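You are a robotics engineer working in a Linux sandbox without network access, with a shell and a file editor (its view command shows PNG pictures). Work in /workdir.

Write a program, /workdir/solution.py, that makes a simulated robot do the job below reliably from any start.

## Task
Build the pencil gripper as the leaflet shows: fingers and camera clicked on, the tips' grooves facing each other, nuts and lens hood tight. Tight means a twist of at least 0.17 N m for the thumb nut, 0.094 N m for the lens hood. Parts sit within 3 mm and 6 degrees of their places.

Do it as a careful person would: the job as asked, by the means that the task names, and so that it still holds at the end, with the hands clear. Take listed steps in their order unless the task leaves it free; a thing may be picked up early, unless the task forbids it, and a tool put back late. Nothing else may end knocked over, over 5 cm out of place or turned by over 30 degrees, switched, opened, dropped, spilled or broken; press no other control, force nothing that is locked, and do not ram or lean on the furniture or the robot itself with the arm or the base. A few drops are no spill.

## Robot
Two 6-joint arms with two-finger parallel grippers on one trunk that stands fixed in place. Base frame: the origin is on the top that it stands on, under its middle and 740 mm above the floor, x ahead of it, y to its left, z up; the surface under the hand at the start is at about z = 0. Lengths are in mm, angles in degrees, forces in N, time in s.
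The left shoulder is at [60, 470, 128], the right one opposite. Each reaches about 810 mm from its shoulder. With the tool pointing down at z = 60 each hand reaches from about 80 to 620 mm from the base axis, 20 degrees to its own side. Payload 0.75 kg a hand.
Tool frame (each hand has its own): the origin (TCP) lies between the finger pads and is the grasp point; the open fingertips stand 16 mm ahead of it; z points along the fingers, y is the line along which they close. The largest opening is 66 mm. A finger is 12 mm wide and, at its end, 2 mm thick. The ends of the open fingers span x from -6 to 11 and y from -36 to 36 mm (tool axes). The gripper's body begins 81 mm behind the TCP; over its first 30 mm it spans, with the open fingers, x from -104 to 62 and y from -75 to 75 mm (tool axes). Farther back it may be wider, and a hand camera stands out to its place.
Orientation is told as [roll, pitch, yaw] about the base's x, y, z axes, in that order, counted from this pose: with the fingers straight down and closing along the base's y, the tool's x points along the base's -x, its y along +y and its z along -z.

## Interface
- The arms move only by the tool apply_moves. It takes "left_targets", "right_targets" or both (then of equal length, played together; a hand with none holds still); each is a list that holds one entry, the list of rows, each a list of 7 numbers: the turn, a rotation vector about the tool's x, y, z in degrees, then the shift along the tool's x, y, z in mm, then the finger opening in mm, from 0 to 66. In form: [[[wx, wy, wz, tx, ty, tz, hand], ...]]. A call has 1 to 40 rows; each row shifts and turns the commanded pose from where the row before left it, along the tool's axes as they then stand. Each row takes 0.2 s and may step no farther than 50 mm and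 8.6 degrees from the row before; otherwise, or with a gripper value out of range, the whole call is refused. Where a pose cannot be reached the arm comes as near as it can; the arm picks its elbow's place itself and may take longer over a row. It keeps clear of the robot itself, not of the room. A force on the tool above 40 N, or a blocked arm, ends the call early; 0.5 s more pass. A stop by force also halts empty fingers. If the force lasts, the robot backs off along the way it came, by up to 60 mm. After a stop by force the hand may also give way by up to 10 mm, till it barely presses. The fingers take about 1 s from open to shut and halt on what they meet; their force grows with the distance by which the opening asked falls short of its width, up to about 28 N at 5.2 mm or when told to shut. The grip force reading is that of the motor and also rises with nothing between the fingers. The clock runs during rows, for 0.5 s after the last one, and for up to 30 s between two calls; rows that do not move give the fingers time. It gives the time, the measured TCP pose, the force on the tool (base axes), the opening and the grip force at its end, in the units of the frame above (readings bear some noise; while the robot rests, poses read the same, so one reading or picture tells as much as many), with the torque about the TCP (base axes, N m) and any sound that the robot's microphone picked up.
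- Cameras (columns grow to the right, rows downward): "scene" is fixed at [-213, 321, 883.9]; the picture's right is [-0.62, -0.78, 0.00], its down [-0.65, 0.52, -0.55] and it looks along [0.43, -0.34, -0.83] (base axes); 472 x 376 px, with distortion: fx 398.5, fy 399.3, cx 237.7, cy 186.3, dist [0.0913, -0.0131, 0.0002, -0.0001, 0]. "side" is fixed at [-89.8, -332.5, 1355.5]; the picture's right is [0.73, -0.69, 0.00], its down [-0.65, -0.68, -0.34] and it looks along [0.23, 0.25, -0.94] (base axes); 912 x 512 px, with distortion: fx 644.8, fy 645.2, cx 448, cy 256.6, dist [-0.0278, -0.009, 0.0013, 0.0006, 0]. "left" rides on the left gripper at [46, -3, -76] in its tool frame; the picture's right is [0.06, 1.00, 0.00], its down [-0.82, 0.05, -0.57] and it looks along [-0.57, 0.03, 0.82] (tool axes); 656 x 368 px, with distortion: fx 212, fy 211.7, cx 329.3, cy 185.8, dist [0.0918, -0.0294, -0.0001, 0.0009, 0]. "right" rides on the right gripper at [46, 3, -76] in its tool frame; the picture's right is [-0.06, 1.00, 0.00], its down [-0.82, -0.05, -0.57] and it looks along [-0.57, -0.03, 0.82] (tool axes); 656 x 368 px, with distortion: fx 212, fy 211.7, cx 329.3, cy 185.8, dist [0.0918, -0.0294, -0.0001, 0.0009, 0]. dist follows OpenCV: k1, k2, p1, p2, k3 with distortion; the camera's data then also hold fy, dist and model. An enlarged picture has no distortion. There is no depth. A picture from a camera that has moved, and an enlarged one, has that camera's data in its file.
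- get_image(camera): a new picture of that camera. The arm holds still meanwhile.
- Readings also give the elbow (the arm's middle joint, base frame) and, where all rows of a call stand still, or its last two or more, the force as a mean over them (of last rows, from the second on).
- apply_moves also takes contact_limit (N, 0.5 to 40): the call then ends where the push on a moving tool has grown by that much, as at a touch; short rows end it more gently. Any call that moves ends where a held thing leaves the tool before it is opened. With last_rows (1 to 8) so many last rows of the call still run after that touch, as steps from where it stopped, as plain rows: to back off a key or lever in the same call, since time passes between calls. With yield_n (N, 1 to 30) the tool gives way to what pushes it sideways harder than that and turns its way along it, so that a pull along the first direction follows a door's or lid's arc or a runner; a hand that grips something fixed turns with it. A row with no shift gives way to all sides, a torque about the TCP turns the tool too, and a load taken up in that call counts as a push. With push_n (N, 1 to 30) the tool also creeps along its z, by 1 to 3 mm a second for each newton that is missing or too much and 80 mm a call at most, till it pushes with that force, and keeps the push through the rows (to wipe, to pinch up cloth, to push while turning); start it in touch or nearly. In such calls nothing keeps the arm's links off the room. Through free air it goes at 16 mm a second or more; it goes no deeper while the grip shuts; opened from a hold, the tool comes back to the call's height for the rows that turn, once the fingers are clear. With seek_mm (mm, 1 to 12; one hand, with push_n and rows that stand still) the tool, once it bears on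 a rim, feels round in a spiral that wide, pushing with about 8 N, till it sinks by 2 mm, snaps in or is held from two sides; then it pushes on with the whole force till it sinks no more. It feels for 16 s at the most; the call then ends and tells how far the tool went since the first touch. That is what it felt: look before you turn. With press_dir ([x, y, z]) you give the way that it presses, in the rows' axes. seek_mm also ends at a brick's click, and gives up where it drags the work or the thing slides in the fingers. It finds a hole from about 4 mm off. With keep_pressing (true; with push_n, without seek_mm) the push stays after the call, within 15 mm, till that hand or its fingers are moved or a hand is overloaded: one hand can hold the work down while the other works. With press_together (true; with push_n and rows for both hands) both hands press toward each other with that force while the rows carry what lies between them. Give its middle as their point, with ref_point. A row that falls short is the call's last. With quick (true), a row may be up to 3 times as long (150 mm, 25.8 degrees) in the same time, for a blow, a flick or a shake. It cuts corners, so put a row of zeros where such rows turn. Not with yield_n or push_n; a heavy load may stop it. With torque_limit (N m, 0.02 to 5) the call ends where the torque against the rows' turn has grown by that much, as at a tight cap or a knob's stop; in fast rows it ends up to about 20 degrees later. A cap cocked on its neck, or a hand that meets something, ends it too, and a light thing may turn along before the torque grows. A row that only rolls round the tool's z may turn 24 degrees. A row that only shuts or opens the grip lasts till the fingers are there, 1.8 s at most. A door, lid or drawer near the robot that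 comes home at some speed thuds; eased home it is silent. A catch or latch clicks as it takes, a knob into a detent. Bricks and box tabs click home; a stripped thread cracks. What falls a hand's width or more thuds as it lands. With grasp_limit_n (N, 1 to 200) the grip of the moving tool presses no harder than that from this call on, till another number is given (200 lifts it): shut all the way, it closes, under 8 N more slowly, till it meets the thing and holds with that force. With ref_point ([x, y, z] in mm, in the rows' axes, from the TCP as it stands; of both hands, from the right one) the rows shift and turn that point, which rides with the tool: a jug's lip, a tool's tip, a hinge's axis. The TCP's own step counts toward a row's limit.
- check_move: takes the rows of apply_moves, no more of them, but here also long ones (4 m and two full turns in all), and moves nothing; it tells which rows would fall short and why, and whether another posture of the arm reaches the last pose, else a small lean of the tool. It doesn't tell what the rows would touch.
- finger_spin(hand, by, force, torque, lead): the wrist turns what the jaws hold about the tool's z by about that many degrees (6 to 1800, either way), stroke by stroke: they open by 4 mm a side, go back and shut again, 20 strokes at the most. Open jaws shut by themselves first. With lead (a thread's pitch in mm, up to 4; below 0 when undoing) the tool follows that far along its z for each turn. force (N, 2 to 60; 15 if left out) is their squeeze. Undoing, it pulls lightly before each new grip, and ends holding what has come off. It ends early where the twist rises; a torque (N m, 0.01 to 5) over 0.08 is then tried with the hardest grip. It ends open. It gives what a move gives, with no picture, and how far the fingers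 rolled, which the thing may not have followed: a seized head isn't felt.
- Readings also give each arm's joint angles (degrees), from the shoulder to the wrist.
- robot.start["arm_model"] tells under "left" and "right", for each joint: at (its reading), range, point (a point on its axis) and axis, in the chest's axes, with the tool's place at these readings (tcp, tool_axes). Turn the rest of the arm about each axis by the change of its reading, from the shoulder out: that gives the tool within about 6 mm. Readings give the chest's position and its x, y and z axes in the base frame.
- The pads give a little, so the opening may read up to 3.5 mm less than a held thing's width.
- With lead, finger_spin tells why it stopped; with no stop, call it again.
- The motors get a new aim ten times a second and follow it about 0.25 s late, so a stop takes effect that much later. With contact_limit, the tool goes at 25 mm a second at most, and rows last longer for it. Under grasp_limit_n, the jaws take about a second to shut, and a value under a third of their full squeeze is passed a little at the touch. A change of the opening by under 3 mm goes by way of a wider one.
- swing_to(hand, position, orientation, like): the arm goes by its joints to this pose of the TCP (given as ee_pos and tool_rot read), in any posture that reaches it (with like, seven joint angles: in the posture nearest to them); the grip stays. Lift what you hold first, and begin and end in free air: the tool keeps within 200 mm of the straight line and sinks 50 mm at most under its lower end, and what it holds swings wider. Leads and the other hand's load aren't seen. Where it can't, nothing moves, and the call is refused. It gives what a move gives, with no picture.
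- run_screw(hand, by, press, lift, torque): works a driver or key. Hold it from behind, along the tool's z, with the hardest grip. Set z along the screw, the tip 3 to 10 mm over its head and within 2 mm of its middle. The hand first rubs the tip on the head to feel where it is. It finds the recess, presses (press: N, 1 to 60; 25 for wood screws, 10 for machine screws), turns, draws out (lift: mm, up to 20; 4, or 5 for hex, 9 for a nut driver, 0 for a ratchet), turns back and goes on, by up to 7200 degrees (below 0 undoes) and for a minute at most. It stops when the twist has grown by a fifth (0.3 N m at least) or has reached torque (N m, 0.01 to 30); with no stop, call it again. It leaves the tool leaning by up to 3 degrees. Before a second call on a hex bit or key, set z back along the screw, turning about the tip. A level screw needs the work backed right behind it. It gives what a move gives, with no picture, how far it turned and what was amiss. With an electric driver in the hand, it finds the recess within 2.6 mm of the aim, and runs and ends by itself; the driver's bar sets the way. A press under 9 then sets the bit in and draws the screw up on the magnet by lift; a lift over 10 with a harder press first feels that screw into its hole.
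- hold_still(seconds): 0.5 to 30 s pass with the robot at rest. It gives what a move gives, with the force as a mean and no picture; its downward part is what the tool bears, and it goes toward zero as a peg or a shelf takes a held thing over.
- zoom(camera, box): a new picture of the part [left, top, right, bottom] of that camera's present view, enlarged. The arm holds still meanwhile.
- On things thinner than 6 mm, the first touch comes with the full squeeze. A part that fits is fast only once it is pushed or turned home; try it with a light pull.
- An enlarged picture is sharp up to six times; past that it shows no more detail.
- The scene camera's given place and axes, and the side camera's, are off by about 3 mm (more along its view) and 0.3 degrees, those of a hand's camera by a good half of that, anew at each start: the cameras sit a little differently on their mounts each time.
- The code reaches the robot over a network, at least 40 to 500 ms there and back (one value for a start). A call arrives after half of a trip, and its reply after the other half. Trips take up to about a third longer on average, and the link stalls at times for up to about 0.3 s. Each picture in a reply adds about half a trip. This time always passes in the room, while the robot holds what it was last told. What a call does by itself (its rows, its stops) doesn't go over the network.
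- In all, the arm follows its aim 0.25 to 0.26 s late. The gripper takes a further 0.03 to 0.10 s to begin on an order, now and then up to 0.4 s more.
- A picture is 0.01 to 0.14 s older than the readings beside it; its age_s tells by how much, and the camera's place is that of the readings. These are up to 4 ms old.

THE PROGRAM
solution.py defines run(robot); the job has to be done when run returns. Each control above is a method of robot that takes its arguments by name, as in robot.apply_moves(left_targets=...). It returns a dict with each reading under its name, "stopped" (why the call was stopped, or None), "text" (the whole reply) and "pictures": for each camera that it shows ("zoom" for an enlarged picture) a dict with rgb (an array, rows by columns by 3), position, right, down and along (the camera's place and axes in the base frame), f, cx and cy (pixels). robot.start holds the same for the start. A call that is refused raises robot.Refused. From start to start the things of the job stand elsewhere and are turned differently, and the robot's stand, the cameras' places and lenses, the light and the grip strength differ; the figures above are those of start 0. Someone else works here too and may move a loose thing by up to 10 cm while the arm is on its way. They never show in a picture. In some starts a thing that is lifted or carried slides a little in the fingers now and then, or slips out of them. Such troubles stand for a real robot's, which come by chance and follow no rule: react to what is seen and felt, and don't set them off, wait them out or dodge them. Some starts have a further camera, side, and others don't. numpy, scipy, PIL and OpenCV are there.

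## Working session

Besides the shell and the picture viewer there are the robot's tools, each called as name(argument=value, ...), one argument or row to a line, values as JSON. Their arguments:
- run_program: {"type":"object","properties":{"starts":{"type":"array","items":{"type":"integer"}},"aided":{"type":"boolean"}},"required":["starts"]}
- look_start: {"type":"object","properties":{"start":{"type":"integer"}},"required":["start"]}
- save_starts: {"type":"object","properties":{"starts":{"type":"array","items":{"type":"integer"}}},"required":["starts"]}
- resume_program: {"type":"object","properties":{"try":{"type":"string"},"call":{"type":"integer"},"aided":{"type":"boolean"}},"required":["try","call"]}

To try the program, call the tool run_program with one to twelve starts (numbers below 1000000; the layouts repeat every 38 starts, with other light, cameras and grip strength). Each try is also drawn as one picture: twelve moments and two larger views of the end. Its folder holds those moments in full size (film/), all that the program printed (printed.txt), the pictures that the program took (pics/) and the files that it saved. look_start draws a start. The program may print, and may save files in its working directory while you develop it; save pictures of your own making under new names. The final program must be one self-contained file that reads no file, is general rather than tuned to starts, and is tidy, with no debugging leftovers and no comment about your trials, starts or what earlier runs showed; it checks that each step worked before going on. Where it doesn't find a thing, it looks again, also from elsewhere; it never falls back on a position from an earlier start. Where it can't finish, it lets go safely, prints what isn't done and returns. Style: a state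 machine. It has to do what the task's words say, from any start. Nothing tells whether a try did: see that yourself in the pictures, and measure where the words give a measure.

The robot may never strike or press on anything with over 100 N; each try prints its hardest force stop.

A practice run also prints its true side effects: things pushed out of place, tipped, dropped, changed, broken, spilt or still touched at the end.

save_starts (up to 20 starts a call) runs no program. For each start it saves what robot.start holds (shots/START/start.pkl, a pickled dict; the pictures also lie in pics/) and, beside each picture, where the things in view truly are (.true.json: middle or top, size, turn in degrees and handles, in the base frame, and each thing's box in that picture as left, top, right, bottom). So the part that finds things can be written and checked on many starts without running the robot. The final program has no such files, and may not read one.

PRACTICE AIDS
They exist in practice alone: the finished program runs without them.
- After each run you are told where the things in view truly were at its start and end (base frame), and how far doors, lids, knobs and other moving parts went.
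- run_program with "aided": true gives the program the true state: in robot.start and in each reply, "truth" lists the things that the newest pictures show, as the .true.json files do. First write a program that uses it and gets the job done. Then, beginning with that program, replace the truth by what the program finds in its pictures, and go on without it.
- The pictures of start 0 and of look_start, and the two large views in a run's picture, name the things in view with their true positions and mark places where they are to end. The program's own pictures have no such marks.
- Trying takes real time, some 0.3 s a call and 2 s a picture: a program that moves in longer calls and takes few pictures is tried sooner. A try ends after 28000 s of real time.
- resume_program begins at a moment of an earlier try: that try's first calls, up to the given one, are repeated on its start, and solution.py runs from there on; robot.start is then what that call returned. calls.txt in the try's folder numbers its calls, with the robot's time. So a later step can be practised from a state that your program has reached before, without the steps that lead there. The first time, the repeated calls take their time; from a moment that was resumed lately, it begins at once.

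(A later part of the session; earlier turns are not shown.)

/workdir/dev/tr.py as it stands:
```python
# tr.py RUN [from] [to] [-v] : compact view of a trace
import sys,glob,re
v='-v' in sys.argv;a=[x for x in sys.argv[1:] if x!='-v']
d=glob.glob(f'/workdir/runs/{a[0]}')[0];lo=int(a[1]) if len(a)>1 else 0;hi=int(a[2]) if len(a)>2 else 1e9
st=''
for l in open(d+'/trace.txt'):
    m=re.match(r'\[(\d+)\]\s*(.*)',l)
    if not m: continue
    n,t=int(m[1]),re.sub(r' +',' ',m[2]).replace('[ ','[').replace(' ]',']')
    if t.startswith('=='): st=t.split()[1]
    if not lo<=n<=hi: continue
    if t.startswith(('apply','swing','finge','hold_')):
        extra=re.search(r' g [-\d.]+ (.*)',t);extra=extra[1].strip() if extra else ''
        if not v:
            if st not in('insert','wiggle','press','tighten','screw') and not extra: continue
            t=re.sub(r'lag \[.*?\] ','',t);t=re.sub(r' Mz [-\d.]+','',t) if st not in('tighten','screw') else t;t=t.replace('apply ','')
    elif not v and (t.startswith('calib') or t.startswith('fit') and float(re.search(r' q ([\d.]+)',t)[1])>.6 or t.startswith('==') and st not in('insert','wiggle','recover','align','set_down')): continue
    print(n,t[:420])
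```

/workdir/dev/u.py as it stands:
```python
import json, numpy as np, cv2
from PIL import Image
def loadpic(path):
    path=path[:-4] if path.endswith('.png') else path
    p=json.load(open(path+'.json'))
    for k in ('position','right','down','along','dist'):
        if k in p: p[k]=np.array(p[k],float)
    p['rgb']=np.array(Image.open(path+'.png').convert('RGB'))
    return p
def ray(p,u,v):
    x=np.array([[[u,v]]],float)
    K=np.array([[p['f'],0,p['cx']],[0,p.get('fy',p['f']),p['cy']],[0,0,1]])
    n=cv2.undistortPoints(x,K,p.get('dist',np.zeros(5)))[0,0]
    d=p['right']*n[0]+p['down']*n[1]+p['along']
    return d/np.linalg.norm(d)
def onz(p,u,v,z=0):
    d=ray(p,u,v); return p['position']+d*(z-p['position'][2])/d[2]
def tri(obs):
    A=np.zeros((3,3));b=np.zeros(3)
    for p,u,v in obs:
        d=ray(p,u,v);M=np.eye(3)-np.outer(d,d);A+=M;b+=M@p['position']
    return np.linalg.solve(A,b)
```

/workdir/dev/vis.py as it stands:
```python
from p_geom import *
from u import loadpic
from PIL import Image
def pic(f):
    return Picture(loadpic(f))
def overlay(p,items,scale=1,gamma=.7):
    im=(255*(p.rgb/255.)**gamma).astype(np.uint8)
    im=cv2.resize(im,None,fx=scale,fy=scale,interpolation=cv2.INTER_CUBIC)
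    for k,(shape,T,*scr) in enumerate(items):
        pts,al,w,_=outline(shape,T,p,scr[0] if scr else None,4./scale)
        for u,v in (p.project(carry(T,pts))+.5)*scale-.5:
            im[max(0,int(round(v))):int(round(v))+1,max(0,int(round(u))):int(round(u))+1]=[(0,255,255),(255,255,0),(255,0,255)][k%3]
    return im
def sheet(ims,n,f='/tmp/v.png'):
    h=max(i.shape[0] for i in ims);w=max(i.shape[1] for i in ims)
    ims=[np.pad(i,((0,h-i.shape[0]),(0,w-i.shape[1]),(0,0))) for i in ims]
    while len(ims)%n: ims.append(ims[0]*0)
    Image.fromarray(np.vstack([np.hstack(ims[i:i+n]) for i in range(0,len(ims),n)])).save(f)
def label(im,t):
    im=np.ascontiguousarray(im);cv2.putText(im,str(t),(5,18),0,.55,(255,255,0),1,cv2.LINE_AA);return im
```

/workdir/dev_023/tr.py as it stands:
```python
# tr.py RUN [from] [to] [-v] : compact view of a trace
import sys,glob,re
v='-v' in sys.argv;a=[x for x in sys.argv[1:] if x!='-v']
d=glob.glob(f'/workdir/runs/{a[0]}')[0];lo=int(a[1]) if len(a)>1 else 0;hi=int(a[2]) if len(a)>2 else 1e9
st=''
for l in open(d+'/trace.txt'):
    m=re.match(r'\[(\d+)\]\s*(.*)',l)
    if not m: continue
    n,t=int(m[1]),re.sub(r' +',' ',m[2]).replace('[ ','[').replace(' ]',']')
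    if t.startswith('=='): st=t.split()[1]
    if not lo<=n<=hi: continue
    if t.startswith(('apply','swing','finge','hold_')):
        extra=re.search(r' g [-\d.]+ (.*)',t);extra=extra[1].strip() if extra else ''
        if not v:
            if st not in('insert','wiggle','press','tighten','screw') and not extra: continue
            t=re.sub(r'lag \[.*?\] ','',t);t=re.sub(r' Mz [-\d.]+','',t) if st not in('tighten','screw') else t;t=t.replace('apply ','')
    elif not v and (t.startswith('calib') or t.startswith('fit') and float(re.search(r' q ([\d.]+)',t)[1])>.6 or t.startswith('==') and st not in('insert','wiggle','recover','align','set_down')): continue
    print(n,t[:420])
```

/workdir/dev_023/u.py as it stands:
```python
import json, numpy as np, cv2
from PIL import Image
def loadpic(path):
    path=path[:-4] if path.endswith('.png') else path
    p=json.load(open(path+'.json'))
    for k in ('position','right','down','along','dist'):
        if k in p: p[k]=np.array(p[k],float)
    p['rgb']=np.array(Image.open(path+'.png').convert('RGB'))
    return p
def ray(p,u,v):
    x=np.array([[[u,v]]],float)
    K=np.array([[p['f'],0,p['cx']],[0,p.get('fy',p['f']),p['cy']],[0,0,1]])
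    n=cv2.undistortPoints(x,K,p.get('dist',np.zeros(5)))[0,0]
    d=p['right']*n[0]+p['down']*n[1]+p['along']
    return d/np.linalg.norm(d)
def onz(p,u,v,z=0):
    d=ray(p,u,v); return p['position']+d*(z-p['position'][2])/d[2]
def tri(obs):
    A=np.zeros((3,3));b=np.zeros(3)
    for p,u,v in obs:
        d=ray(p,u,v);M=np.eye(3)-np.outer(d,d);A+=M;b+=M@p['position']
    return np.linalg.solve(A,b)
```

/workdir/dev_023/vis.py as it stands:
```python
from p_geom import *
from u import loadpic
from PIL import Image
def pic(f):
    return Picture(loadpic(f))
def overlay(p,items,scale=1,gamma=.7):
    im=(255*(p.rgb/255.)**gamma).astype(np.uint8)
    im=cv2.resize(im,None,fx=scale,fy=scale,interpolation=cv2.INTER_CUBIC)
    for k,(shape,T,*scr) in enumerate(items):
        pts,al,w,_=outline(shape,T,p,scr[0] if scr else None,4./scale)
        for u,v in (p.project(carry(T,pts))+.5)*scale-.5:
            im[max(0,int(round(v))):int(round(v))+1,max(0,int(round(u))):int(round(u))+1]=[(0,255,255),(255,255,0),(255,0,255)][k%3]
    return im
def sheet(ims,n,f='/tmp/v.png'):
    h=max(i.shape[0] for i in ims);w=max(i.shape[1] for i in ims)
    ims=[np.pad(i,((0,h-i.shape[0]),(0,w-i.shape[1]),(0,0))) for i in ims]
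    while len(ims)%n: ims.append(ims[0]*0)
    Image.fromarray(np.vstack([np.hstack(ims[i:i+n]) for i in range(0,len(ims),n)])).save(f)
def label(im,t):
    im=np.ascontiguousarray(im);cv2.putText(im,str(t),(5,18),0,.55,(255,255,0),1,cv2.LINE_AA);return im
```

View /tmp/v.png

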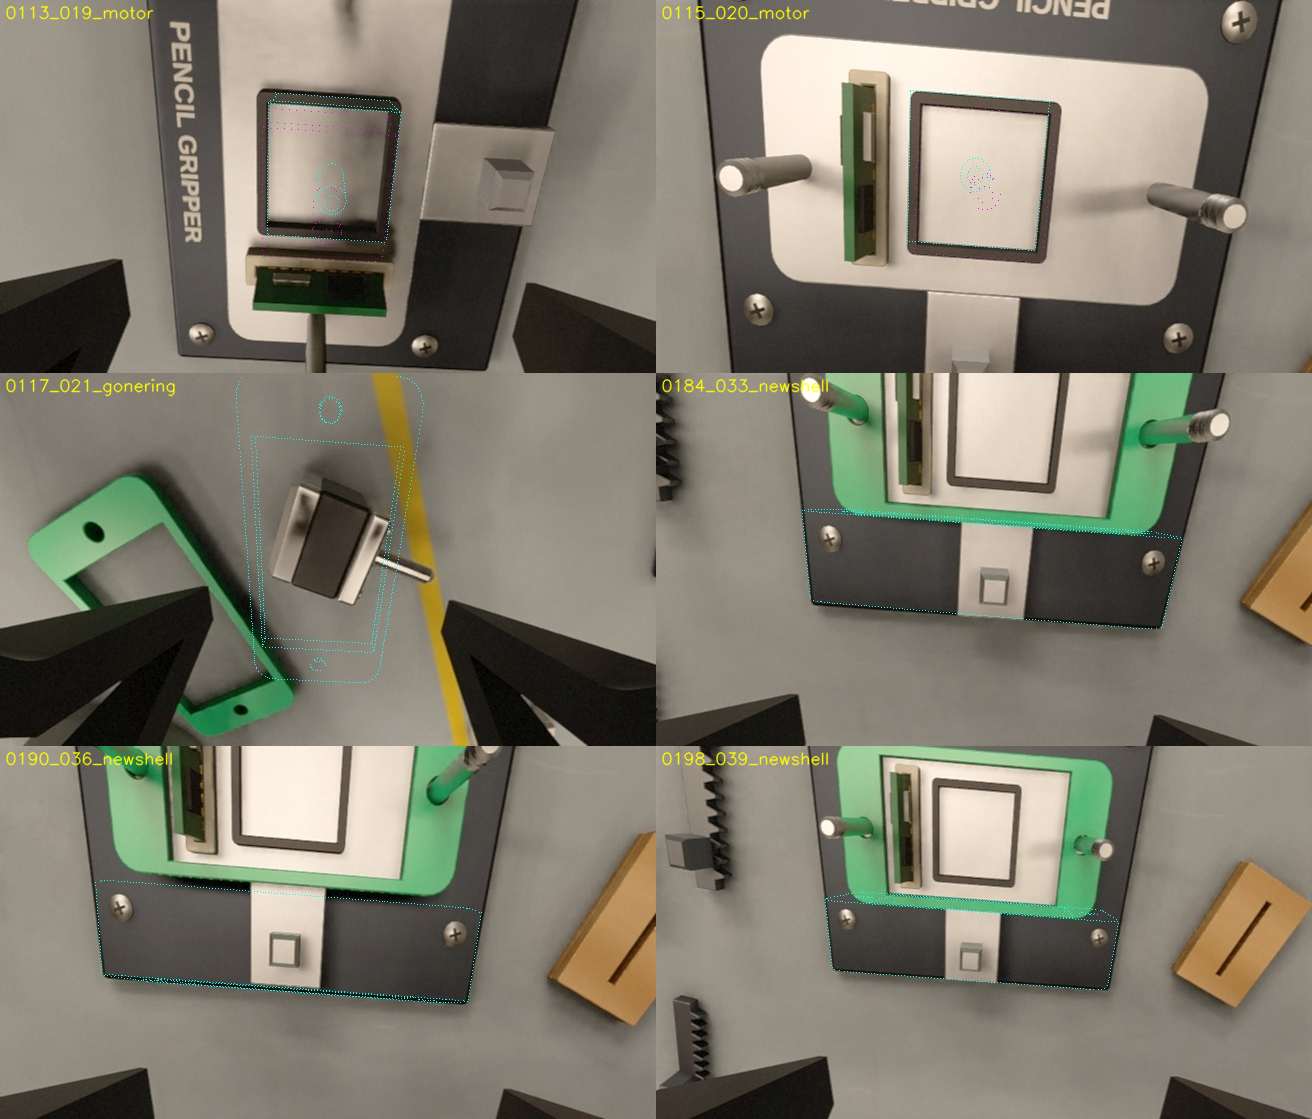

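```bash
cd /workdir/dev; for s in 13 14 16; do echo "--- $s"; python tr.py 024_start$s | grep -E "INJ|recover|SIGHTED|guesses|MOUNTED|RELAY" | cut -c1-170; done
```

```text
--- 13
82 MOUNTED driver board [-0.16 -0.15 0.34 -0.04 -1.67 -0.08] base [270.89 -2.09 0.] -90.30
117 MOUNTED motor [-0.32 0.4 1.25 -0.08 0.36 -0.02] base [270.92 -2.17 0.] -90.29
129 INJECTED drop at row 18
130 == recover 2 cpu 43 a move was stopped
142 == recover 2 cpu 44 the light ring is not fast in its seat
147 SIGHTED light ring lay 0 [349. 57. 4.] up [-0. -0. 1.] score 0.45 q 0.45
147 == recover 2 cpu 47 no way was found to take the light ring to its seat
152 SIGHTED light ring lay 0 [347. 54. 4.] up [-0. -0. 1.] score 0.57 q 0.57
152 guesses 4s [([345.0, 54.0, 18.0], 0.86), ([359.0, 72.0, 49.0], 0.37)]
159 SIGHTED light ring lay 0 [348. 60. 4.] up [0. -0. 1.] score 0.47 q 0.47
159 guesses 6s [([345.0, 55.0, 17.0], 0.89)]
164 guesses 6s []
168 guesses 2s []
172 SIGHTED light ring lay 0 [348. 54. 4.] up [-0. -0. 1.] score 0.59 q 0.59
172 guesses 6s [([345.0, 54.0, 18.0], 0.85), ([355.0, 72.0, 59.0], 0.57)]
177 SIGHTED light ring lay 0 [348. 60. 4.] up [0. 0. 1.] score 0.47 q 0.47
177 guesses 5s [([345.0, 54.0, 18.0], 0.88), ([342.0, 40.0, 79.0], 0.53)]
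184 SIGHTED light ring lay 0 [350. 47. 4.] up [-0. 0. 1.] score 0.59 q 0.59
184 guesses 2s [([367.0, 75.0, 33.0], 0.34)]
188 SIGHTED light ring lay 0 [346. 52. 4.] up [-0. 0. 1.] score 0.47 q 0.49
188 guesses 5s [([345.0, 54.0, 19.0], 0.86), ([339.0, 76.0, 56.0], 0.5)]
195 SIGHTED light ring lay 0 [344. 64. 4.] up [0. 0. 1.] score 0.56 q 0.61
195 guesses 3s [([375.0, 27.0, 57.0], 0.41), ([378.0, 60.0, 19.0], 0.35)]
204 guesses 2s [([370.0, 88.0, 45.0], 0.31)]
211 SIGHTED light ring lay 0 [347. 63. 4.] up [-0. -0. 1.] score 0.48 q 0.48
211 guesses 5s [([345.0, 55.0, 17.0], 0.87), ([349.0, 32.0, 37.0], 0.43)]
215 guesses 3s []
220 guesses 4s []
224 guesses 2s []
228 guesses 7s []
233 guesses 6s []
238 guesses 7s []
243 guesses 4s []
248 guesses 1s []
253 guesses 2s []
257 guesses 1s []
262 guesses 1s []
267 guesses 8s []
272 guesses 4s []
277 guesses 1s []
282 guesses 2s []
287 guesses 5s []
291 guesses 1s []
296 guesses 0s []
301 guesses 0s []
306 guesses 2s []
310 guesses 4s []
315 guesses 5s []
319 guesses 0s []
324 guesses 5s []
328 guesses 1s []
333 guesses 7s []
337 guesses 1s []
342 guesses 3s []
347 guesses 2s []
352 guesses 3s []
357 guesses 4s []
362 guesses 1s []
367 guesses 3s []
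367 == recover 2 cpu 280 the light ring was not found
--- 14
68 INJECTED drop at row 9
69 == recover 0 cpu 58 a move was stopped
81 == recover 0 cpu 61 the driver board is not fast in its seat
85 guesses 3s []
89 guesses 3s []
93 guesses 4s []
97 SIGHTED driver board lay 1 [411. 59. 3.] up [-1. 0.01 -0.01] score 0.74 q 0.83
97 == recover 0 cpu 86 no way was found to take the driver board to its seat
101 SIGHTED driver board lay 1 [411. 59. 3.] up [-1. 0.01 0.] score 0.70 q 0.83
101 guesses 2s [([410.0, 59.0, 4.0], 0.69), ([456.0, -188.0, 1.0], 0.35)]
108 guesses 4s []
112 guesses 5s [([339.0, 85.0, 4.0], 0.48), ([325.0, 88.0, 58.0], 0.4), ([274.0, 173.0, 27.0], 0.34)]
120 guesses 3s []
124 SIGHTED driver board lay 1 [411. 59. 3.] up [-1. 0.01 -0.01] score 0.73 q 0.83
124 == recover 0 cpu 118 no way was found to take the driver board to its seat
128 SIGHTED driver board lay 1 [411. 59. 3.] up [-1. 0.02 0.] score 0.70 q 0.82
128 guesses 4s [([410.0, 59.0, 5.0], 0.71), ([449.0, -173.0, 23.0], 0.38)]
134 guesses 4s []
138 guesses 5s [([340.0, 86.0, -1.0], 0.43), ([332.0, 89.0, 30.0], 0.39)]
142 guesses 3s []
146 SIGHTED driver board lay 1 [411. 59. 3.] up [-1. 0.02 -0.] score 0.74 q 0.83
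146 == recover 0 cpu 152 no way was found to take the driver board to its seat
150 SIGHTED driver board lay 1 [411. 59. 3.] up [-1. 0.01 -0.01] score 0.70 q 0.83
150 == recover 0 cpu 155 no way was found to take the driver board to its seat
--- 16
83 MOUNTED driver board [0. -0.21 -0.24 -0.29 1.95 -0.18] base [272.78 -50.29 -0.] -89.67
115 MOUNTED motor [-0.86 0.69 -2.23 1.03 -0.89 -0.8] base [272.88 -50.26 -0.] -89.66
149 MOUNTED light ring [0.54 0. 0.05 0.13 0.24 0.04] base [272.92 -50.42 -0.] -89.65
162 INJECTED drop at row 43
164 == recover 3 cpu 71 a move was stopped
176 == recover 3 cpu 74 the motor shell is not fast in its seat
179 == recover 3 cpu 75 the motor shell is not where it was
186 guesses 4s [([220.0, -86.0, 95.0], 0.44), ([299.0, -60.0, 84.0], 0.42), ([194.0, -72.0, 46.0], 0.34)]
190 SIGHTED motor shell lay None [311. -53. 85.] up [-0.87 -0.5 -0.05] score 0.54 q 0.68
190 plan right motor shell [323. -53. 86.] tilt 87 cost 8.7 lean 45 w 56.0 open 66.0 66.0 yaw 26 RELAY [115. 50. 0.]
192 == recover 3 cpu 89 the motor shell is not where it was
199 guesses 6s [([320.0, -91.0, 45.0], 0.64), ([309.0, -61.0, 79.0], 0.57), ([305.0, -72.0, 112.0], 0.42)]
203 SIGHTED motor shell lay None [309. -68. 89.] up [0.82 0.53 0.21] score 0.49 q 0.73
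203 plan left motor shell [297. -68. 86.] tilt 78 cost 10.2 lean 50 w 56.0 open 66.0 66.0 yaw -22 RELAY [115. 50. 0.]
206 == recover 3 cpu 104 the motor shell is not where it was
214 guesses 6s [([308.0, -63.0, 77.0], 0.57), ([316.0, -88.0, 51.0], 0.56)]
218 SIGHTED motor shell lay 2 [212. -68. 28.] up [0.01 -1. 0.01] score 0.57 q 0.76
218 == recover 3 cpu 122 no way was found to take the motor shell to its seat
222 SIGHTED motor shell lay 0 [180. -75. 12.] up [0. -0. 1.] score 0.53 q 0.53
224 SIGHTED motor shell lay 1 [183. -106. 55.] up [-1. -0.02 0.1] score 0.48 q 0.53
226 SIGHTED motor shell lay 0 [180. -76. 12.] up [0. -0. 1.] score 0.52 q 0.53
234 == recover 3 cpu 135 the grip on the motor shell is not as wide as it should be
247 == recover 3 cpu 137 the grip on the motor shell is not as wide as it should be
260 == recover 3 cpu 142 the grip on the motor shell is not as wide as it should be
266 SIGHTED motor shell lay 0 [184. -77. 12.] up [-0. -0. 1.] score 0.51 q 0.54
297 MOUNTED motor shell [-0.01 0.3 -0.08 0.4 0.38 -0.01] base [273.05 -49.81 -0.03] -89.59
309 INJECTED drop at row 30
310 == recover 4 cpu 152 a move was stopped
322 == recover 4 cpu 155 the jaw guide is not fast in its seat
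327 SIGHTED jaw guide lay 3 [187. -49. 8.] up [-0. 0. -1.] score 0.57 q 0.92
327 == recover 4 cpu 159 no way was found to take the jaw guide to its seat
331 SIGHTED jaw guide lay 3 [187. -50. 8.] up [-0. 0. -1.] score 0.86 q 0.86
331 == recover 4 cpu 162 no way was found to take the jaw guide to its seat
335 SIGHTED jaw guide lay 3 [187. -50. 8.] up [-0. 0. -1.] score 0.87 q 0.87
335 == recover 4 cpu 165 no way was found to take the jaw guide to its seat
339 SIGHTED jaw guide lay 3 [187. -50. 8.] up [-0. 0. -1.] score 0.88 q 0.88
339 == recover 4 cpu 168 no way was found to take the jaw guide to its seat
```

```bash
cd /workdir/dev; ls ../runs/024_start13/film; for s in 13 14 16; do ls ../runs/024_start$s | grep -E "new|gone|guess" | tr '\n' ' '; echo; done
```

```text
00_0s.png
01_42s.png
02_87s.png
03_111s.png
04_141s.png
05_201s.png
06_256s.png
07_370s.png
08_470s.png
09_589s.png
10_816s.png
11_881s.png
ov_0152_030_guess.jpg ov_0159_032_guess.jpg ov_0172_036_guess.jpg ov_0177_038_guess.jpg ov_0184_040_guess.jpg ov_0188_042_guess.jpg ov_0195_044_guess.jpg ov_0204_046_guess.jpg ov_0211_048_guess.jpg 
ov_0101_021_guess.jpg ov_0112_024_guess.jpg ov_0128_028_guess.jpg ov_0138_031_guess.jpg 
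ov_0179_032_goneshell.jpg ov_0186_034_guess.jpg ov_0190_035_newshell.jpg ov_0192_036_goneshell.jpg ov_0199_038_guess.jpg ov_0203_039_newshell.jpg ov_0206_040_goneshell.jpg ov_0214_042_guess.jpg ov_0224_045_newshell.jpg ov_0226_046_newshell.jpg ov_0266_050_newshell.jpg 
```

```bash
cd /workdir/dev; python - <<'E'
from vis import *
import glob
ims=[]
def L(f,sc=1): 
    im=np.array(Image.open(f).convert('RGB'));return label(cv2.resize(im,None,fx=sc,fy=sc,interpolation=cv2.INTER_AREA),f.split('start')[-1][:24])
R='../runs/024_start'
for f in [R+'13/ov_0159_032_guess.jpg',R+'14/ov_0101_021_guess.jpg',glob.glob(R+'16/ov_0331*pan*')[0],R+'16/ov_0199_038_guess.jpg']: ims.append(L(f))
sheet(ims,1)
E
```

```text
(no output)
```

View /tmp/v.png

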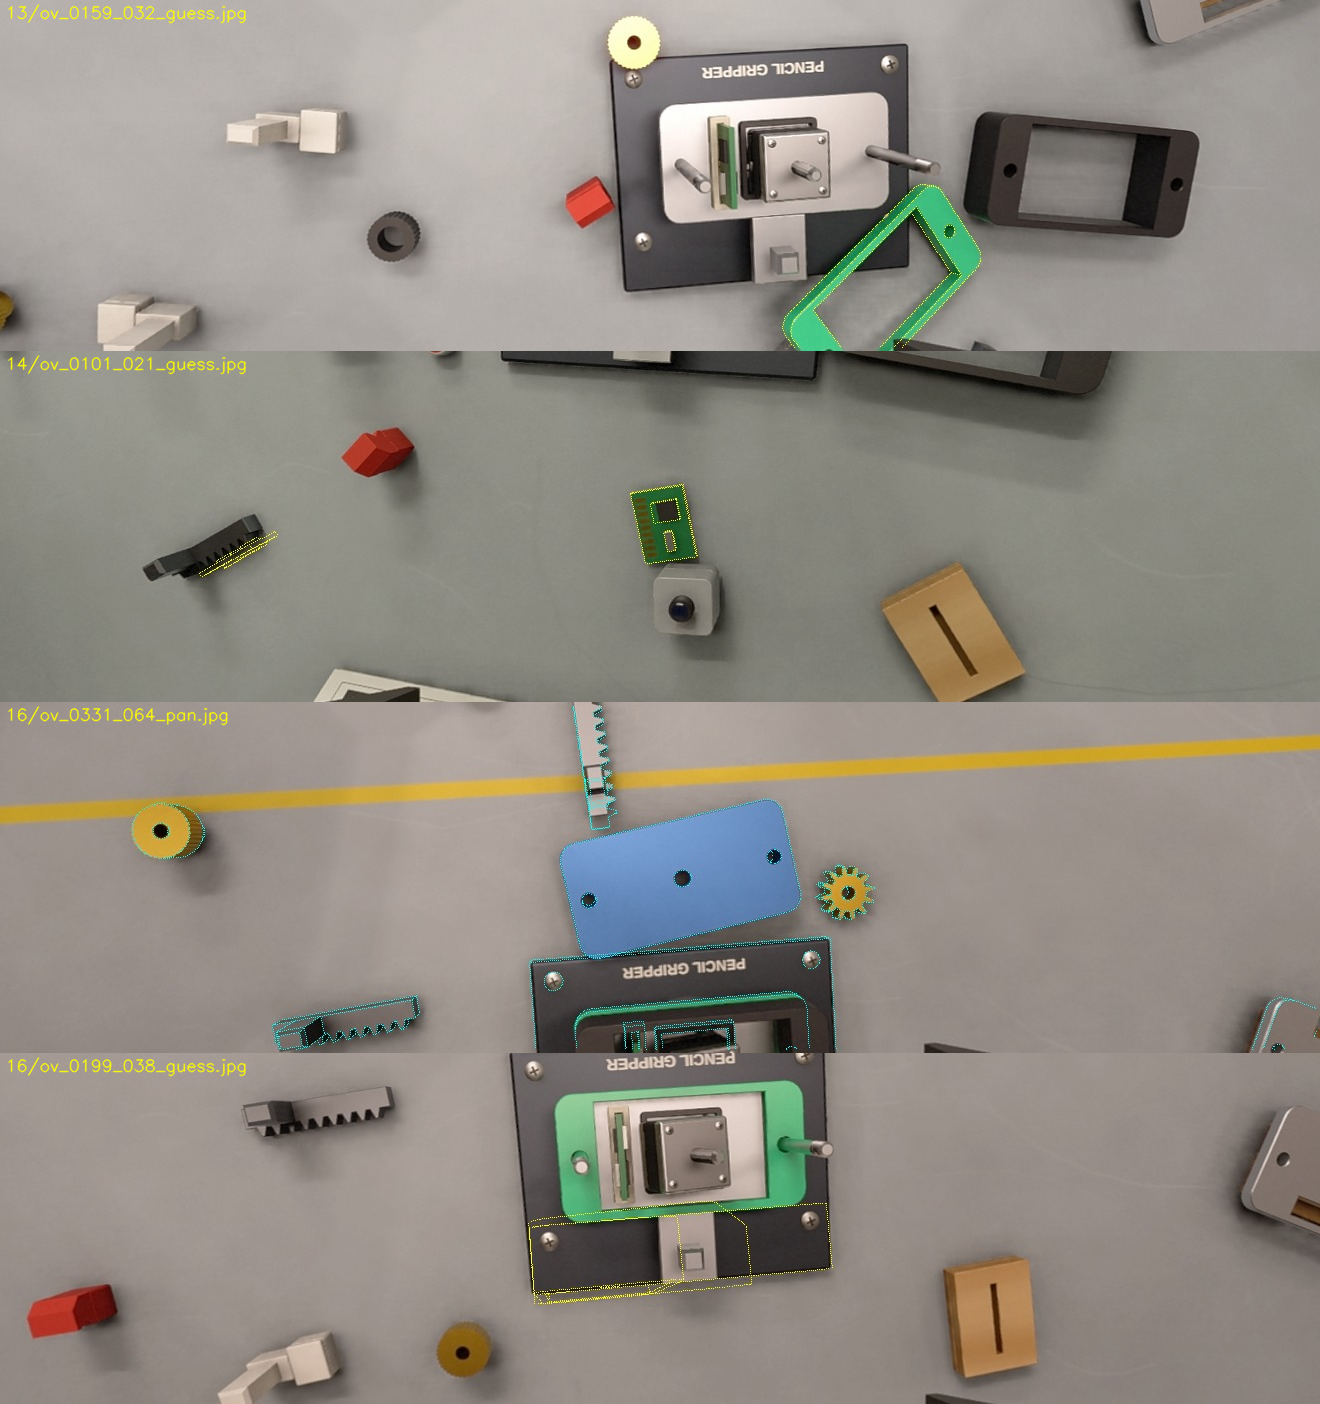

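```bash
cd /workdir/dev; cat p_geom.py
```

```text
import contextlib
import copy
import functools
import itertools

import numpy as np
import cv2
from scipy.spatial.transform import Rotation

# ---------------------------------------------------------------- poses
# A pose is a 4x4 matrix; a twist is (shift in mm, rotation vector in rad) in the pose's own axes.

DEG = np.pi / 180
SAME, DOWN = np.eye(4), np.diag([-1.0, 1.0, -1.0, 1.0])


def pose(shift=(0, 0, 0), turn=None):
    T = np.eye(4)
    T[:3, 3] = shift
    if turn is not None:
        T[:3, :3] = turn
    return T


def rot(vector):
    return cv2.Rodrigues(np.asarray(vector, float))[0]


def at(x=0.0, y=0.0, z=0.0, yaw=0.0):
    return pose((x, y, z), rot((0, 0, yaw * DEG)))


def pitched(angle):
    return pose(turn=rot((0, angle * DEG, 0)))


def aligning(a, b):
    """The least turn that takes the direction a to b."""
    return pose(turn=Rotation.align_vectors([b], [a])[0].as_matrix())


def inv(T):
    return pose(-T[:3, :3].T @ T[:3, 3], T[:3, :3].T)


def carry(T, points):
    return np.asarray(points, float) @ T[:3, :3].T + T[:3, 3]


def twisted(T, twist):
    return T @ pose(twist[:3], rot(twist[3:]))


def twist_between(A, B):
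    D = inv(A) @ B
    return np.r_[D[:3, 3], Rotation.from_matrix(D[:3, :3]).as_rotvec()]


def adjoint(T):
    """Maps a twist in the axes of T to the same motion in the axes that T is given in."""
    R, (x, y, z) = T[:3, :3], T[:3, 3]
    return np.block([[R, np.array([[0, -z, y], [z, 0, -x], [-y, x, 0]]) @ R], [np.zeros((3, 3)), R]])


def yaw_of(T):
    return np.arctan2(T[1, 0], T[0, 0]) / DEG


def lean_of(T):
    return np.arccos(np.clip(abs(T[..., 2, 2]), 0, 1)) / DEG


def wrap(angle, period=360.0):
    return (angle + period / 2) % period - period / 2


def norm(v):
    return np.linalg.norm(v, axis=-1)


def unit(v):
    return v / np.maximum(norm(v), 1e-12)[..., None]


def spread(shift, turn, axes=np.eye(4)):
    """Covariance of a twist from standard deviations in mm and degrees, along and about these axes."""
    return adjoint(axes) @ np.diag(np.r_[np.ones(3) * shift, np.ones(3) * turn * DEG] ** 2) @ adjoint(axes).T


# ---------------------------------------------------------------- shapes

def rect(w, d, x=0.0, y=0.0, corner=0.0):
    signs = ((1, 1), (-1, 1), (-1, -1), (1, -1))
    if not corner:
        return np.array([(x + a * w / 2, y + b * d / 2) for a, b in signs])
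    arc = np.linspace(0, np.pi / 2, 6)
    return np.array([(x + a * (w / 2 - corner) + corner * np.cos(t), y + b * (d / 2 - corner) + corner * np.sin(t))
                     for i, (a, b) in enumerate(signs) for t in arc + i * np.pi / 2])


def disc(diameter, x=0.0, y=0.0, sides=24):
    t = np.arange(sides) * 2 * np.pi / sides
    return np.c_[np.cos(t), np.sin(t)] * diameter / 2 * (1 + 3.3 / sides ** 2) + (x, y)


def ring(outline, z):
    return np.c_[outline, np.full(len(outline), float(z))]


def prism(outline, low, high):
    return [ring(outline, low), ring(outline, high)]


def tenon(w, d, x, y, low, high, chamfer, taper):
    return prism(rect(w, d, x, y), low, high - taper) + [ring(rect(w - 2 * chamfer, d - 2 * chamfer, x, y), high)]


def pin(diameter, x, low, high, chamfer, taper):
    return prism(disc(diameter, x, 0, 16), low, high - taper) + [ring(disc(diameter - 2 * chamfer, x, 0, 16), high)]


class Shape:
    """Flat faces, which hide what lies behind them, and the edges between them, which show in pictures."""

    def __init__(self, sides, owner, planes, tints, edges):
        self.sides = sides      # the faces' borders: start, end
        self.owner = owner      # the face of each side
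        self.planes = planes    # for each face: a point and the normal
        self.tints = tints      # for each face: the name of its colour
        self.edges = edges      # start, end, the two faces' normals, (rounding, weight, 0)

    def __add__(self, other):
        return Shape(np.r_[self.sides, other.sides], np.r_[self.owner, other.owner + len(self.planes)],
                     np.r_[self.planes, other.planes], np.r_[self.tints, other.tints], np.r_[self.edges, other.edges])

    def __radd__(self, zero):
        return self

    def placed(self, T):
        R = T[:3, :3].T
        planes = np.stack([carry(T, self.planes[:, 0]), self.planes[:, 1] @ R], 1)
        edges = np.concatenate([carry(T, self.edges[:, :2]), self.edges[:, 2:4] @ R, self.edges[:, 4:]], 1)
        return Shape(carry(T, self.sides), self.owner, planes, self.tints, edges)

    def corners(self):
        return self.sides[:, 0]

    def cast(self, rays):
        """Depth and face first met by the rays (x, y, 1) from the origin."""
        depth, face = np.full(len(rays), np.inf), np.full(len(rays), -1)
        offset = (self.planes[:, 0] * self.planes[:, 1]).sum(1)
        usable = offset < 0
        usable[self.owner[self.sides[:, 0, 2] < 3]] = False
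        sides, owner = self.sides[usable[self.owner]], self.owner[usable[self.owner]]
        a, b = (sides[:, k, :2] / sides[:, k, 2:] for k in (0, 1))
        order = np.argsort(rays[:, 1])
        first, last = np.sort(np.searchsorted(rays[order, 1], np.c_[a[:, 1], b[:, 1]]), axis=1).T
        count = last - first
        s = np.repeat(np.arange(len(a)), count)
        r = order[np.arange(len(s)) - np.repeat(np.cumsum(count) - count - first, count)]
        crossed = a[s, 0] + (rays[r, 1] - a[s, 1]) * (b[s, 0] - a[s, 0]) / (b[s, 1] - a[s, 1]) > rays[r, 0]
        pairs, times = np.unique(r[crossed] * len(offset) + owner[s[crossed]], return_counts=True)
        r, f = np.divmod(pairs[times % 2 == 1], len(offset))
        z = offset[f] / ((rays[r] * self.planes[f, 1, :2]).sum(1) + self.planes[f, 1, 2])
        far_first = np.argsort(-z)
        depth[r[far_first]], face[r[far_first]] = z[far_first], f[far_first]
        return depth, face


def solid(rings, tint, holes=(), pockets=(), rounding=0.0, weight=1.0, foot=1.0, top=1.0):
    """A body through anticlockwise rings, with holes through it and pockets in its top.
    foot and top weigh the edges of its first and last ring."""
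    sides, owner, planes, edges = [], [], [], []

    def face(loops, normal):
        for loop in loops:
            sides.append(np.stack([loop, np.roll(loop, -1, 0)], 1))
            owner.append(np.full(len(loop), len(planes)))
        planes.append([loops[0][0], normal])

    def edge(a, b, n1, n2, share):
        edges.append(np.stack([a, b, n1, n2, np.tile([rounding, weight * share, 0], (len(a), 1))], 1))

    def wall(wall_rings, sign, below):
        for low, high in zip(wall_rings, wall_rings[1:]):
            low2, high2 = np.roll(low, -1, 0), np.roll(high, -1, 0)
            normals = sign * unit(np.cross(high2 - low, high - low2))
            for quad, normal in zip(np.stack([low, low2, high2, high], 1), normals):
                face([quad], normal)
            edge(low, low2, np.broadcast_to(below, low.shape), normals, foot if low is wall_rings[0] else 1)
            edge(low, high, np.roll(normals, 1, 0), normals, 1)
            below = normals
        edge(high, high2, normals, np.broadcast_to(up, low.shape), top)

    up = unit(np.cross(rings[-1], np.roll(rings[-1], -1, 0)).sum(0))
    face([rings[0]] + [h[0] for h in holes], -up)
    face([rings[-1]] + [h[-1] for h in (*holes, *pockets)], up)
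    wall(rings, 1, -up)
    for hole in holes:
        wall(hole, -1, -up)
    for pocket in pockets:
        face([pocket[0]], up)
        wall(pocket, -1, up)
    edges = np.concatenate(edges)
    return Shape(np.concatenate(sides), np.concatenate(owner), np.array(planes),
                 np.array([tint] * len(planes), dtype='U8'), edges[edges[:, 4, 1] > 0])


# ---------------------------------------------------------------- pictures and edge fitting

class Picture:
    """An undistorted picture with its camera's pose as read."""

    def __init__(self, data):
        self.f, self.centre = data['f'], np.array([data['cx'], data['cy']]) - PIXEL_ORIGIN
        axes = np.array([data['right'], data['down'], data['along']]).T
        self.read = pose(data['position'], Rotation.from_matrix(axes).as_matrix())
        self.rgb = np.ascontiguousarray(data['rgb'])
        self.size = np.array(self.rgb.shape[1::-1])
        if 'dist' in data:
            lens = np.array([[self.f, 0, self.centre[0]], [0, data['fy'], self.centre[1]], [0, 0, 1]])
            ideal = np.array([[self.f, 0, self.centre[0]], [0, self.f, self.centre[1]], [0, 0, 1]])
            grid = cv2.initUndistortRectifyMap(lens, np.array(data['dist'], float), None, ideal, tuple(self.size), cv2.CV_32FC1)
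            self.rgb = cv2.remap(self.rgb, *grid, cv2.INTER_CUBIC, borderMode=cv2.BORDER_REPLICATE)
        self.tone = cv2.GaussianBlur(np.sqrt(self.rgb.astype(np.float32) + 6), (0, 0), 0.7)
        self.maps, self.table, self.heed = {}, None, np.ones((1, 1), np.float32)

    def heeding(self, heed):
        """The same picture, whose edges count only so much from place to place."""
        other = copy.copy(self)
        other.maps, other.heed = {}, heed.astype(np.float32)
        return other

    def project(self, points):
        return points[..., :2] / np.maximum(points[..., 2:], 1e-3) * self.f + self.centre

    def rays(self, pixels):
        return (pixels - self.centre) / self.f

    def inside(self, pixels, margin=0):
        return ((pixels >= margin) & (pixels <= self.size - 1 - margin)).all(-1)

    def sample(self, pixels, image=None):
        grid = pixels.reshape(len(pixels), -1, 2).astype(np.float32)
        values = cv2.remap(self.tone if image is None else image, grid, None, cv2.INTER_LINEAR,
                           borderMode=cv2.BORDER_REPLICATE)
        return values.reshape(pixels.shape[:-1] + (-1,))

    def coarse(self):
        return cv2.resize(self.rgb, tuple(self.size // COARSE), interpolation=cv2.INTER_AREA)

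    def edge_maps(self, shrink):
        """How much each place of the shrunk picture looks like an edge, for eight directions."""
        if shrink not in self.maps:
            tone = cv2.resize(self.tone, None, fx=1 / shrink, fy=1 / shrink, interpolation=cv2.INTER_AREA)
            gx, gy = cv2.Scharr(tone, -1, 1, 0) / 32, cv2.Scharr(tone, -1, 0, 1) / 32
            xx, xy, yy = (gx * gx).sum(2), (gx * gy).sum(2), (gy * gy).sum(2)
            energy = xx + yy
            strength = energy / (energy + 0.03 * shrink) * cv2.resize(self.heed, energy.shape[::-1], interpolation=cv2.INTER_AREA)
            maps = []
            for t in np.arange(8) * np.pi / 8:
                c, s = float(np.cos(t)), float(np.sin(t))
                maps.append(strength * ((c * c * xx + 2 * c * s * xy + s * s * yy) / (energy + 1e-6)) ** 6)
            maps = np.array([cv2.GaussianBlur(cv2.dilate(m, np.ones((3, 3))), (0, 0), 0.8) for m in maps])
            self.maps[shrink] = np.pad(maps - 0.5 * maps.mean(0), ((0, 0), (1, 1), (1, 1)), constant_values=0.15)
        return self.maps[shrink]


PIXEL_ORIGIN, COARSE = 0.5, 3


def outline(shape, T, picture, screen=None, spacing=6.0, margin=3):
    """Points on the edges of the shape that show when it lies at T before the camera and behind the screen:
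    their places and directions in the shape's axes, and their weights."""
    seen = shape.placed(T)
    a, b, n1, n2, extra = seen.edges.transpose(1, 0, 2)
    front1, front2 = (n1 * a).sum(1) < 0, (n2 * a).sum(1) < 0
    bend = (n1 * n2).sum(1)
    rim = front1 != front2
    shown = (rim | (front1 & front2 & (bend < 0.87))) & (np.minimum(a[:, 2], b[:, 2]) > 10)
    length = norm(picture.project(a) - picture.project(b)) * shown
    ends = np.cumsum(length)
    marks = np.arange(spacing / 2, ends[-1] if len(ends) else 0, spacing)
    e = np.searchsorted(ends, marks)
    t = (ends[e] - marks) / length[e]
    points = a[e] + (b - a)[e] * t[:, None]
    pixels = picture.project(points)
    keep = picture.inside(pixels, margin)
    e, points, pixels = e[keep], points[keep], pixels[keep]
    keep = seen.cast(picture.rays(pixels))[0] > points[:, 2] - 0.15
    if screen is not None and len(e):
        around = pixels[:, None] + [[2, 2], [-2, 2], [2, -2], [-2, -2]]
        nearest = screen.cast(picture.rays(around.reshape(-1, 2)))[0].reshape(-1, 4).min(1)
        keep &= nearest > points[:, 2] - 1.0 - 8 * points[:, 2] / picture.f
    e, points = e[keep], points[keep]
    along, middle = unit(b - a)[e], unit(n1 + n2)[e]
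    graze = unit(np.cross(along, points))
    graze *= np.sign((graze * middle).sum(1))[:, None]
    inward = middle * np.sqrt(2 / np.maximum(1 + bend[e], 0.2))[:, None]
    points = points + extra[e, :1] * (np.where(rim[e, None], graze, middle) - inward)
    return carry(inv(T), points), along @ T[:3, :3], extra[e, 1] * np.where(rim[e], 1.0, 0.6)


def edge_normals(picture, T, points, along):
    pixels = picture.project(carry(T, points))
    tangent = unit(picture.project(carry(T, points + 0.01 * along)) - pixels)
    return pixels, tangent[:, ::-1] * (1, -1)


def edge_slopes(picture, T, points, normals):
    """How far each point moves across its edge in the picture for each component of a twist of T."""
    P = carry(T, points)
    d = np.c_[normals, -(normals * P[:, :2]).sum(1) / P[:, 2]] * (picture.f / P[:, 2:]) @ T[:3, :3]
    return np.c_[d, np.cross(points, d)]


def edges_across(picture, pixels, normals, reach):
    """The steps of colour along each normal: their distances in pixels and how clear they are."""
    steps = np.arange(-reach - 2, reach + 3)
    tangent = normals[:, ::-1] * (1, -1)
    grid = (pixels[:, None, None] + normals[:, None, None] * steps[None, :, None, None]
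            + tangent[:, None, None] * np.array([-2.0, 0, 2])[None, None, :, None])
    profile = picture.sample(grid).mean(2)
    slope = norm(profile[:, 2:] - profile[:, :-2]) / 2
    before, here, after = slope[:, :-2], slope[:, 1:-1], slope[:, 2:]
    peak = (here > before) & (here >= after)
    offset = steps[2:-2] + 0.5 * (before - after) / np.minimum(before - 2 * here + after, -1e-6) * peak
    clear = peak * here ** 4 / (here ** 4 + 0.14 ** 4) * np.minimum(1, 0.6 + 0.5 * here)
    return offset, clear


class Fit:
    """A fitted pose, the information that the pictures hold on it, the share of its edges that they show,
    and the length of these edges in pixels."""

    def __init__(self, T, info, pull, quality, length):
        self.T, self.info, self.pull, self.quality, self.length = T, info, pull, quality, length


def refine(picture, shape, T, expected, doubt, screen, reach, spacing):
    """Fits the pose T of a shape before the camera to the picture's edges, held to the expected pose by its doubt."""
    hold = np.linalg.inv(doubt)
    for far, blurs in ((reach, reach / np.array([2, 3, 4, 6])), (4, (1.6, 1.2, 0.9)), (3, (0.8, 0.7))):
        points, along, weight = outline(shape, T, picture, screen, spacing)
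        if len(points) < 8:
            return Fit(T, np.zeros((6, 6)), np.zeros(6), 0.0, 0.0)
        pixels, normals = edge_normals(picture, T, points, along)
        J, (offset, clear) = edge_slopes(picture, T, points, normals), edges_across(picture, pixels, normals, far)
        worth = weight / (0.5 ** 2 * max(3.0, len(J) / 40))
        pulled, x = twist_between(T, expected), np.zeros(6)
        for blur in np.repeat(blurs, 2):
            match = clear * np.exp(-0.5 * ((offset - (J @ x)[:, None]) / blur) ** 2)
            total = match.sum(1)
            aim = (match * offset).sum(1) / (total + 1e-9)
            w = worth * total / (total + 0.15) * min(1, (1.2 / blur) ** 2)
            info = J.T @ (J * w[:, None])
            x = np.linalg.solve(info + hold, J.T @ (w * aim) + hold @ pulled)
        T = twisted(T, x)
    near = (clear * np.exp(-0.5 * ((offset - (J @ x)[:, None]) / 1.0) ** 2)).max(1)
    return Fit(T, info, J.T @ (w * (aim - J @ x)), float(near @ weight / weight.sum()), len(J) * spacing)


def slide(picture, shape, T, radius, screen=None, shrink=3, count=2, spins=(0.0,)):
    """The best shifts of the shape's outline within the picture, up to radius pixels,
    and spins of it about its origin, as (score, shift, spin)."""
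    points, along, weight = outline(shape, T, picture, screen, 2.5 * shrink, -radius)
    if len(points) < 8:
        return []
    pixels, normals = (each @ (1, 1j) for each in edge_normals(picture, T, points, along))
    r, middle, turns = int(radius / shrink) + 1, picture.project(T[:3, 3]) @ (1, 1j), np.exp(1j * np.array(spins))[:, None]
    bins, pixels = np.round(np.angle(normals * turns) * 8 / np.pi).astype(int) % 8, middle + (pixels - middle) * turns
    us, vs = (np.round((each + 0.5) / shrink - 0.5).astype(int) + 1 for each in (pixels.real, pixels.imag))
    columns, rows = (np.arange(each.min() - r, each.max() + r + 1) for each in (us, vs))
    maps = picture.edge_maps(shrink).take(rows, 1, mode='clip').take(columns, 2, mode='clip')
    windows = np.lib.stride_tricks.sliding_window_view(maps, (2 * r + 1, 2 * r + 1), (1, 2))
    score = sum(float(w) * windows[k, v, u] for k, v, u, w in zip(bins.T, vs.T - vs.min(), us.T - us.min(), weight / weight.sum()))
    score = score.reshape(-1, 2 * r + 1)
    vs, us = np.nonzero(score >= cv2.dilate(score, np.ones((5, 5))))
    return [(float(score[vs[i], us[i]]), np.array([us[i] - r, vs[i] % (2 * r + 1) - r]) * float(shrink), spins[vs[i] // (2 * r + 1)])
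            for i in np.argsort(-score[vs, us])[:count]]


def shifted_in_view(picture, T, shift):
    """The pose before the camera whose origin lies so many pixels aside at the same distance."""
    ray = np.r_[picture.rays(picture.project(T[:3, 3]) + shift), 1]
    return pose(unit(ray) * norm(T[:3, 3]) - T[:3, 3]) @ T
```

```bash
cd /workdir/runs; for d in 02[0-3]_* 01[6-9]_*; do if [ -f $d/trace.txt ]; then grep -n "left the tool" $d/trace.txt | while IFS=: read n rest; do echo "-- $d"; sed -n "$((n-7)),$((n))p" $d/trace.txt | sed -E 's/lag \[[^]]*\]//; s/ +/ /g' | cut -c1-150; done; fi; done
```

```text
-- 023_start2
[281] apply l 4 [433.1 33.1 59. ] F [ 9.2 -10.1 0.7] Mz 0.01 w 40.9 g 0.1 
[282] apply l 8 [434.6 35.6 20.9] F [ 0.7 -1.7 3.2] Mz 0.01 w 40.9 g 0.0 
[283] apply l 3 [434. 34.8 18.6] F [-3. 3.6 2. ] Mz -0.01 w 40.9 g 0.0 
[284] apply l 1 [434. 34.9 19.3] F [-0.6 0.9 0.8] Mz 0.0 w 40.9 g 0.2 
[285] apply l 3 [433.5 34.5 19.4] F [-1.3 1.2 0.1] Mz 0.04 w 25.7 g 32.3 
[286] apply l 5 [432.6 35.3 34.2] F [ 0.3 0.2 -5.5] h 14.8 Mz 0.0 w 25.7 g 31.6 
[286] == carry 5 cpu 89
[287] apply l 14 [418.1 29.7 122.9] F [-9.2 11.3 -4.2] h 103.5 Mz 0.0 w 0.0 g 19.9 stopped in row 8 (left hand): the held thing left the tool; the com
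-- 023_start2
[360] apply r 5 [ 357.9 -218.8 72.4] F [0.7 0.8 3.6] Mz 0.04 w 23.4 g 0.0 
[361] apply r 8 [ 358.9 -219.6 34.9] F [1.2 0.6 3.2] Mz -0.03 w 23.4 g 0.0 
[362] apply r 3 [ 357.4 -219.4 31. ] F [-3.1 -2.7 1.1] Mz 0.06 w 23.4 g 0.1 
[363] apply r 1 [ 357.2 -219.3 31.1] F [-1. -0.3 -1.9] Mz 0.02 w 23.4 g 0.1 
[364] apply r 3 [ 358.1 -219.8 31.3] F [-0.7 -0.7 -0.6] Mz -0.01 w 8.2 g 31.6 
[365] apply r 5 [ 357.7 -219. 54.9] F [ 0.2 0.3 -5.4] h 23.5 Mz 0.06 w 0.0 g 22.5 
[365] == carry 7 cpu 102
[366] apply r 40 [ 358.1 -218.7 57. ] F [1.1 0. 1. ] h 25.7 Mz -0.04 w 0.0 g 22.5 stopped in row 1 (right hand): the held thing left the tool; the com
-- 023_start3
[324] apply l 3 [373.6 252.8 30.8] F [-1. -0.2 3. ] Mz 0.08 w 63.6 g 0.1 
[325] apply l 3 [374.2 254.4 30.4] F [ 1.3 -1.7 -1.2] Mz -0.04 w 63.6 g 0.1 
[326] apply l 1 [374.2 254.4 30.5] F [ 3.3 -3.1 -0.8] Mz -0.08 w 63.6 g 0.2 
[327] apply l 3 [374. 254.1 30.5] F [ 0.1 0.2 -0.3] Mz -0.1 w 55.0 g 32.7 
[328] apply l 5 [374.7 253.4 56. ] F [ 1.2 -1.2 -5.4] h 37.4 Mz -0.02 w 55.0 g 33.2 
[328] == carry 8 cpu 86
[329] apply l 40 [338.1 -10.4 142.2] F [-5.7 10.5 -2.8] h 123.2 Mz -0.06 w 55.0 g 32.7 
[330] apply l 12 [320.5 -42.3 127.5] F [-0.3 1.1 1.8] h 108.9 Mz -0.02 w 1.3 g 0.0 stopped in row 12 (left hand): the held thing left the tool; the co
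-- 023_start5
[101] apply l 5 [217.8 393.2 72.6] F [ 6. -2.8 -0.5] Mz 0.03 w 43.7 g 0.1 
[102] apply l 8 [217.1 392.7 32.9] F [0.3 0.9 3.6] Mz 0.03 w 43.7 g 0.1 
[103] apply l 3 [217.5 393.4 29.7] F [-2.7 0.9 2.7] Mz -0.01 w 43.7 g 0.2 
[104] apply l 1 [217.6 393.4 29.8] F [-0.5 0.8 -3.7] Mz -0.01 w 43.7 g 0.0 
[105] apply l 3 [217.9 393.2 30. ] F [-0.4 0.4 -0.9] Mz -0.03 w 29.4 g 32.9 
[106] apply l 5 [218.7 392. 54.5] F [ 0.8 -0.8 -6.5] h 24.4 Mz -0.01 w 29.4 g 32.7 
[106] == carry 1 cpu 70
[107] apply l 29 [323.4 146. 135. ] F [ 6.5 -8.9 0.6] h 105.2 Mz -0.02 w 0.0 g 24.5 stopped in row 21 (left hand): the held thing left the tool; the c
-- 023_start8
[326] apply l 4 [332.1 230.7 71.1] F [ 0.4 -0.8 3.4] Mz -0.01 w 63.6 g 0.0 
[327] apply l 8 [332.7 230.4 33.1] F [ 1.1 -0.4 3.1] Mz -0.04 w 63.6 g 0.1 
[328] apply l 3 [332.3 230.6 31.3] F [-1.7 0.6 2.4] Mz -0.06 w 63.6 g 0.0 
[329] apply l 1 [332.6 230.9 31.2] F [ 4. -2.7 -0.9] Mz -0.06 w 63.6 g 0.1 
[330] apply l 3 [332.2 230.8 31.1] F [ 3.3 -2.1 -0.1] Mz 0.03 w 55.2 g 23.0 
[331] apply l 5 [332. 232. 56.2] F [ 0.7 0. -5.2] h 37.1 Mz 0.04 w 55.2 g 22.5 
[331] == carry 8 cpu 80
[332] apply l 18 [320.6 -1.9 128.7] F [-6.2 10.5 -2.8] h 109.6 Mz -0.04 w 8.8 g 0.0 stopped in row 18 (left hand): the held thing left the tool; the c
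```

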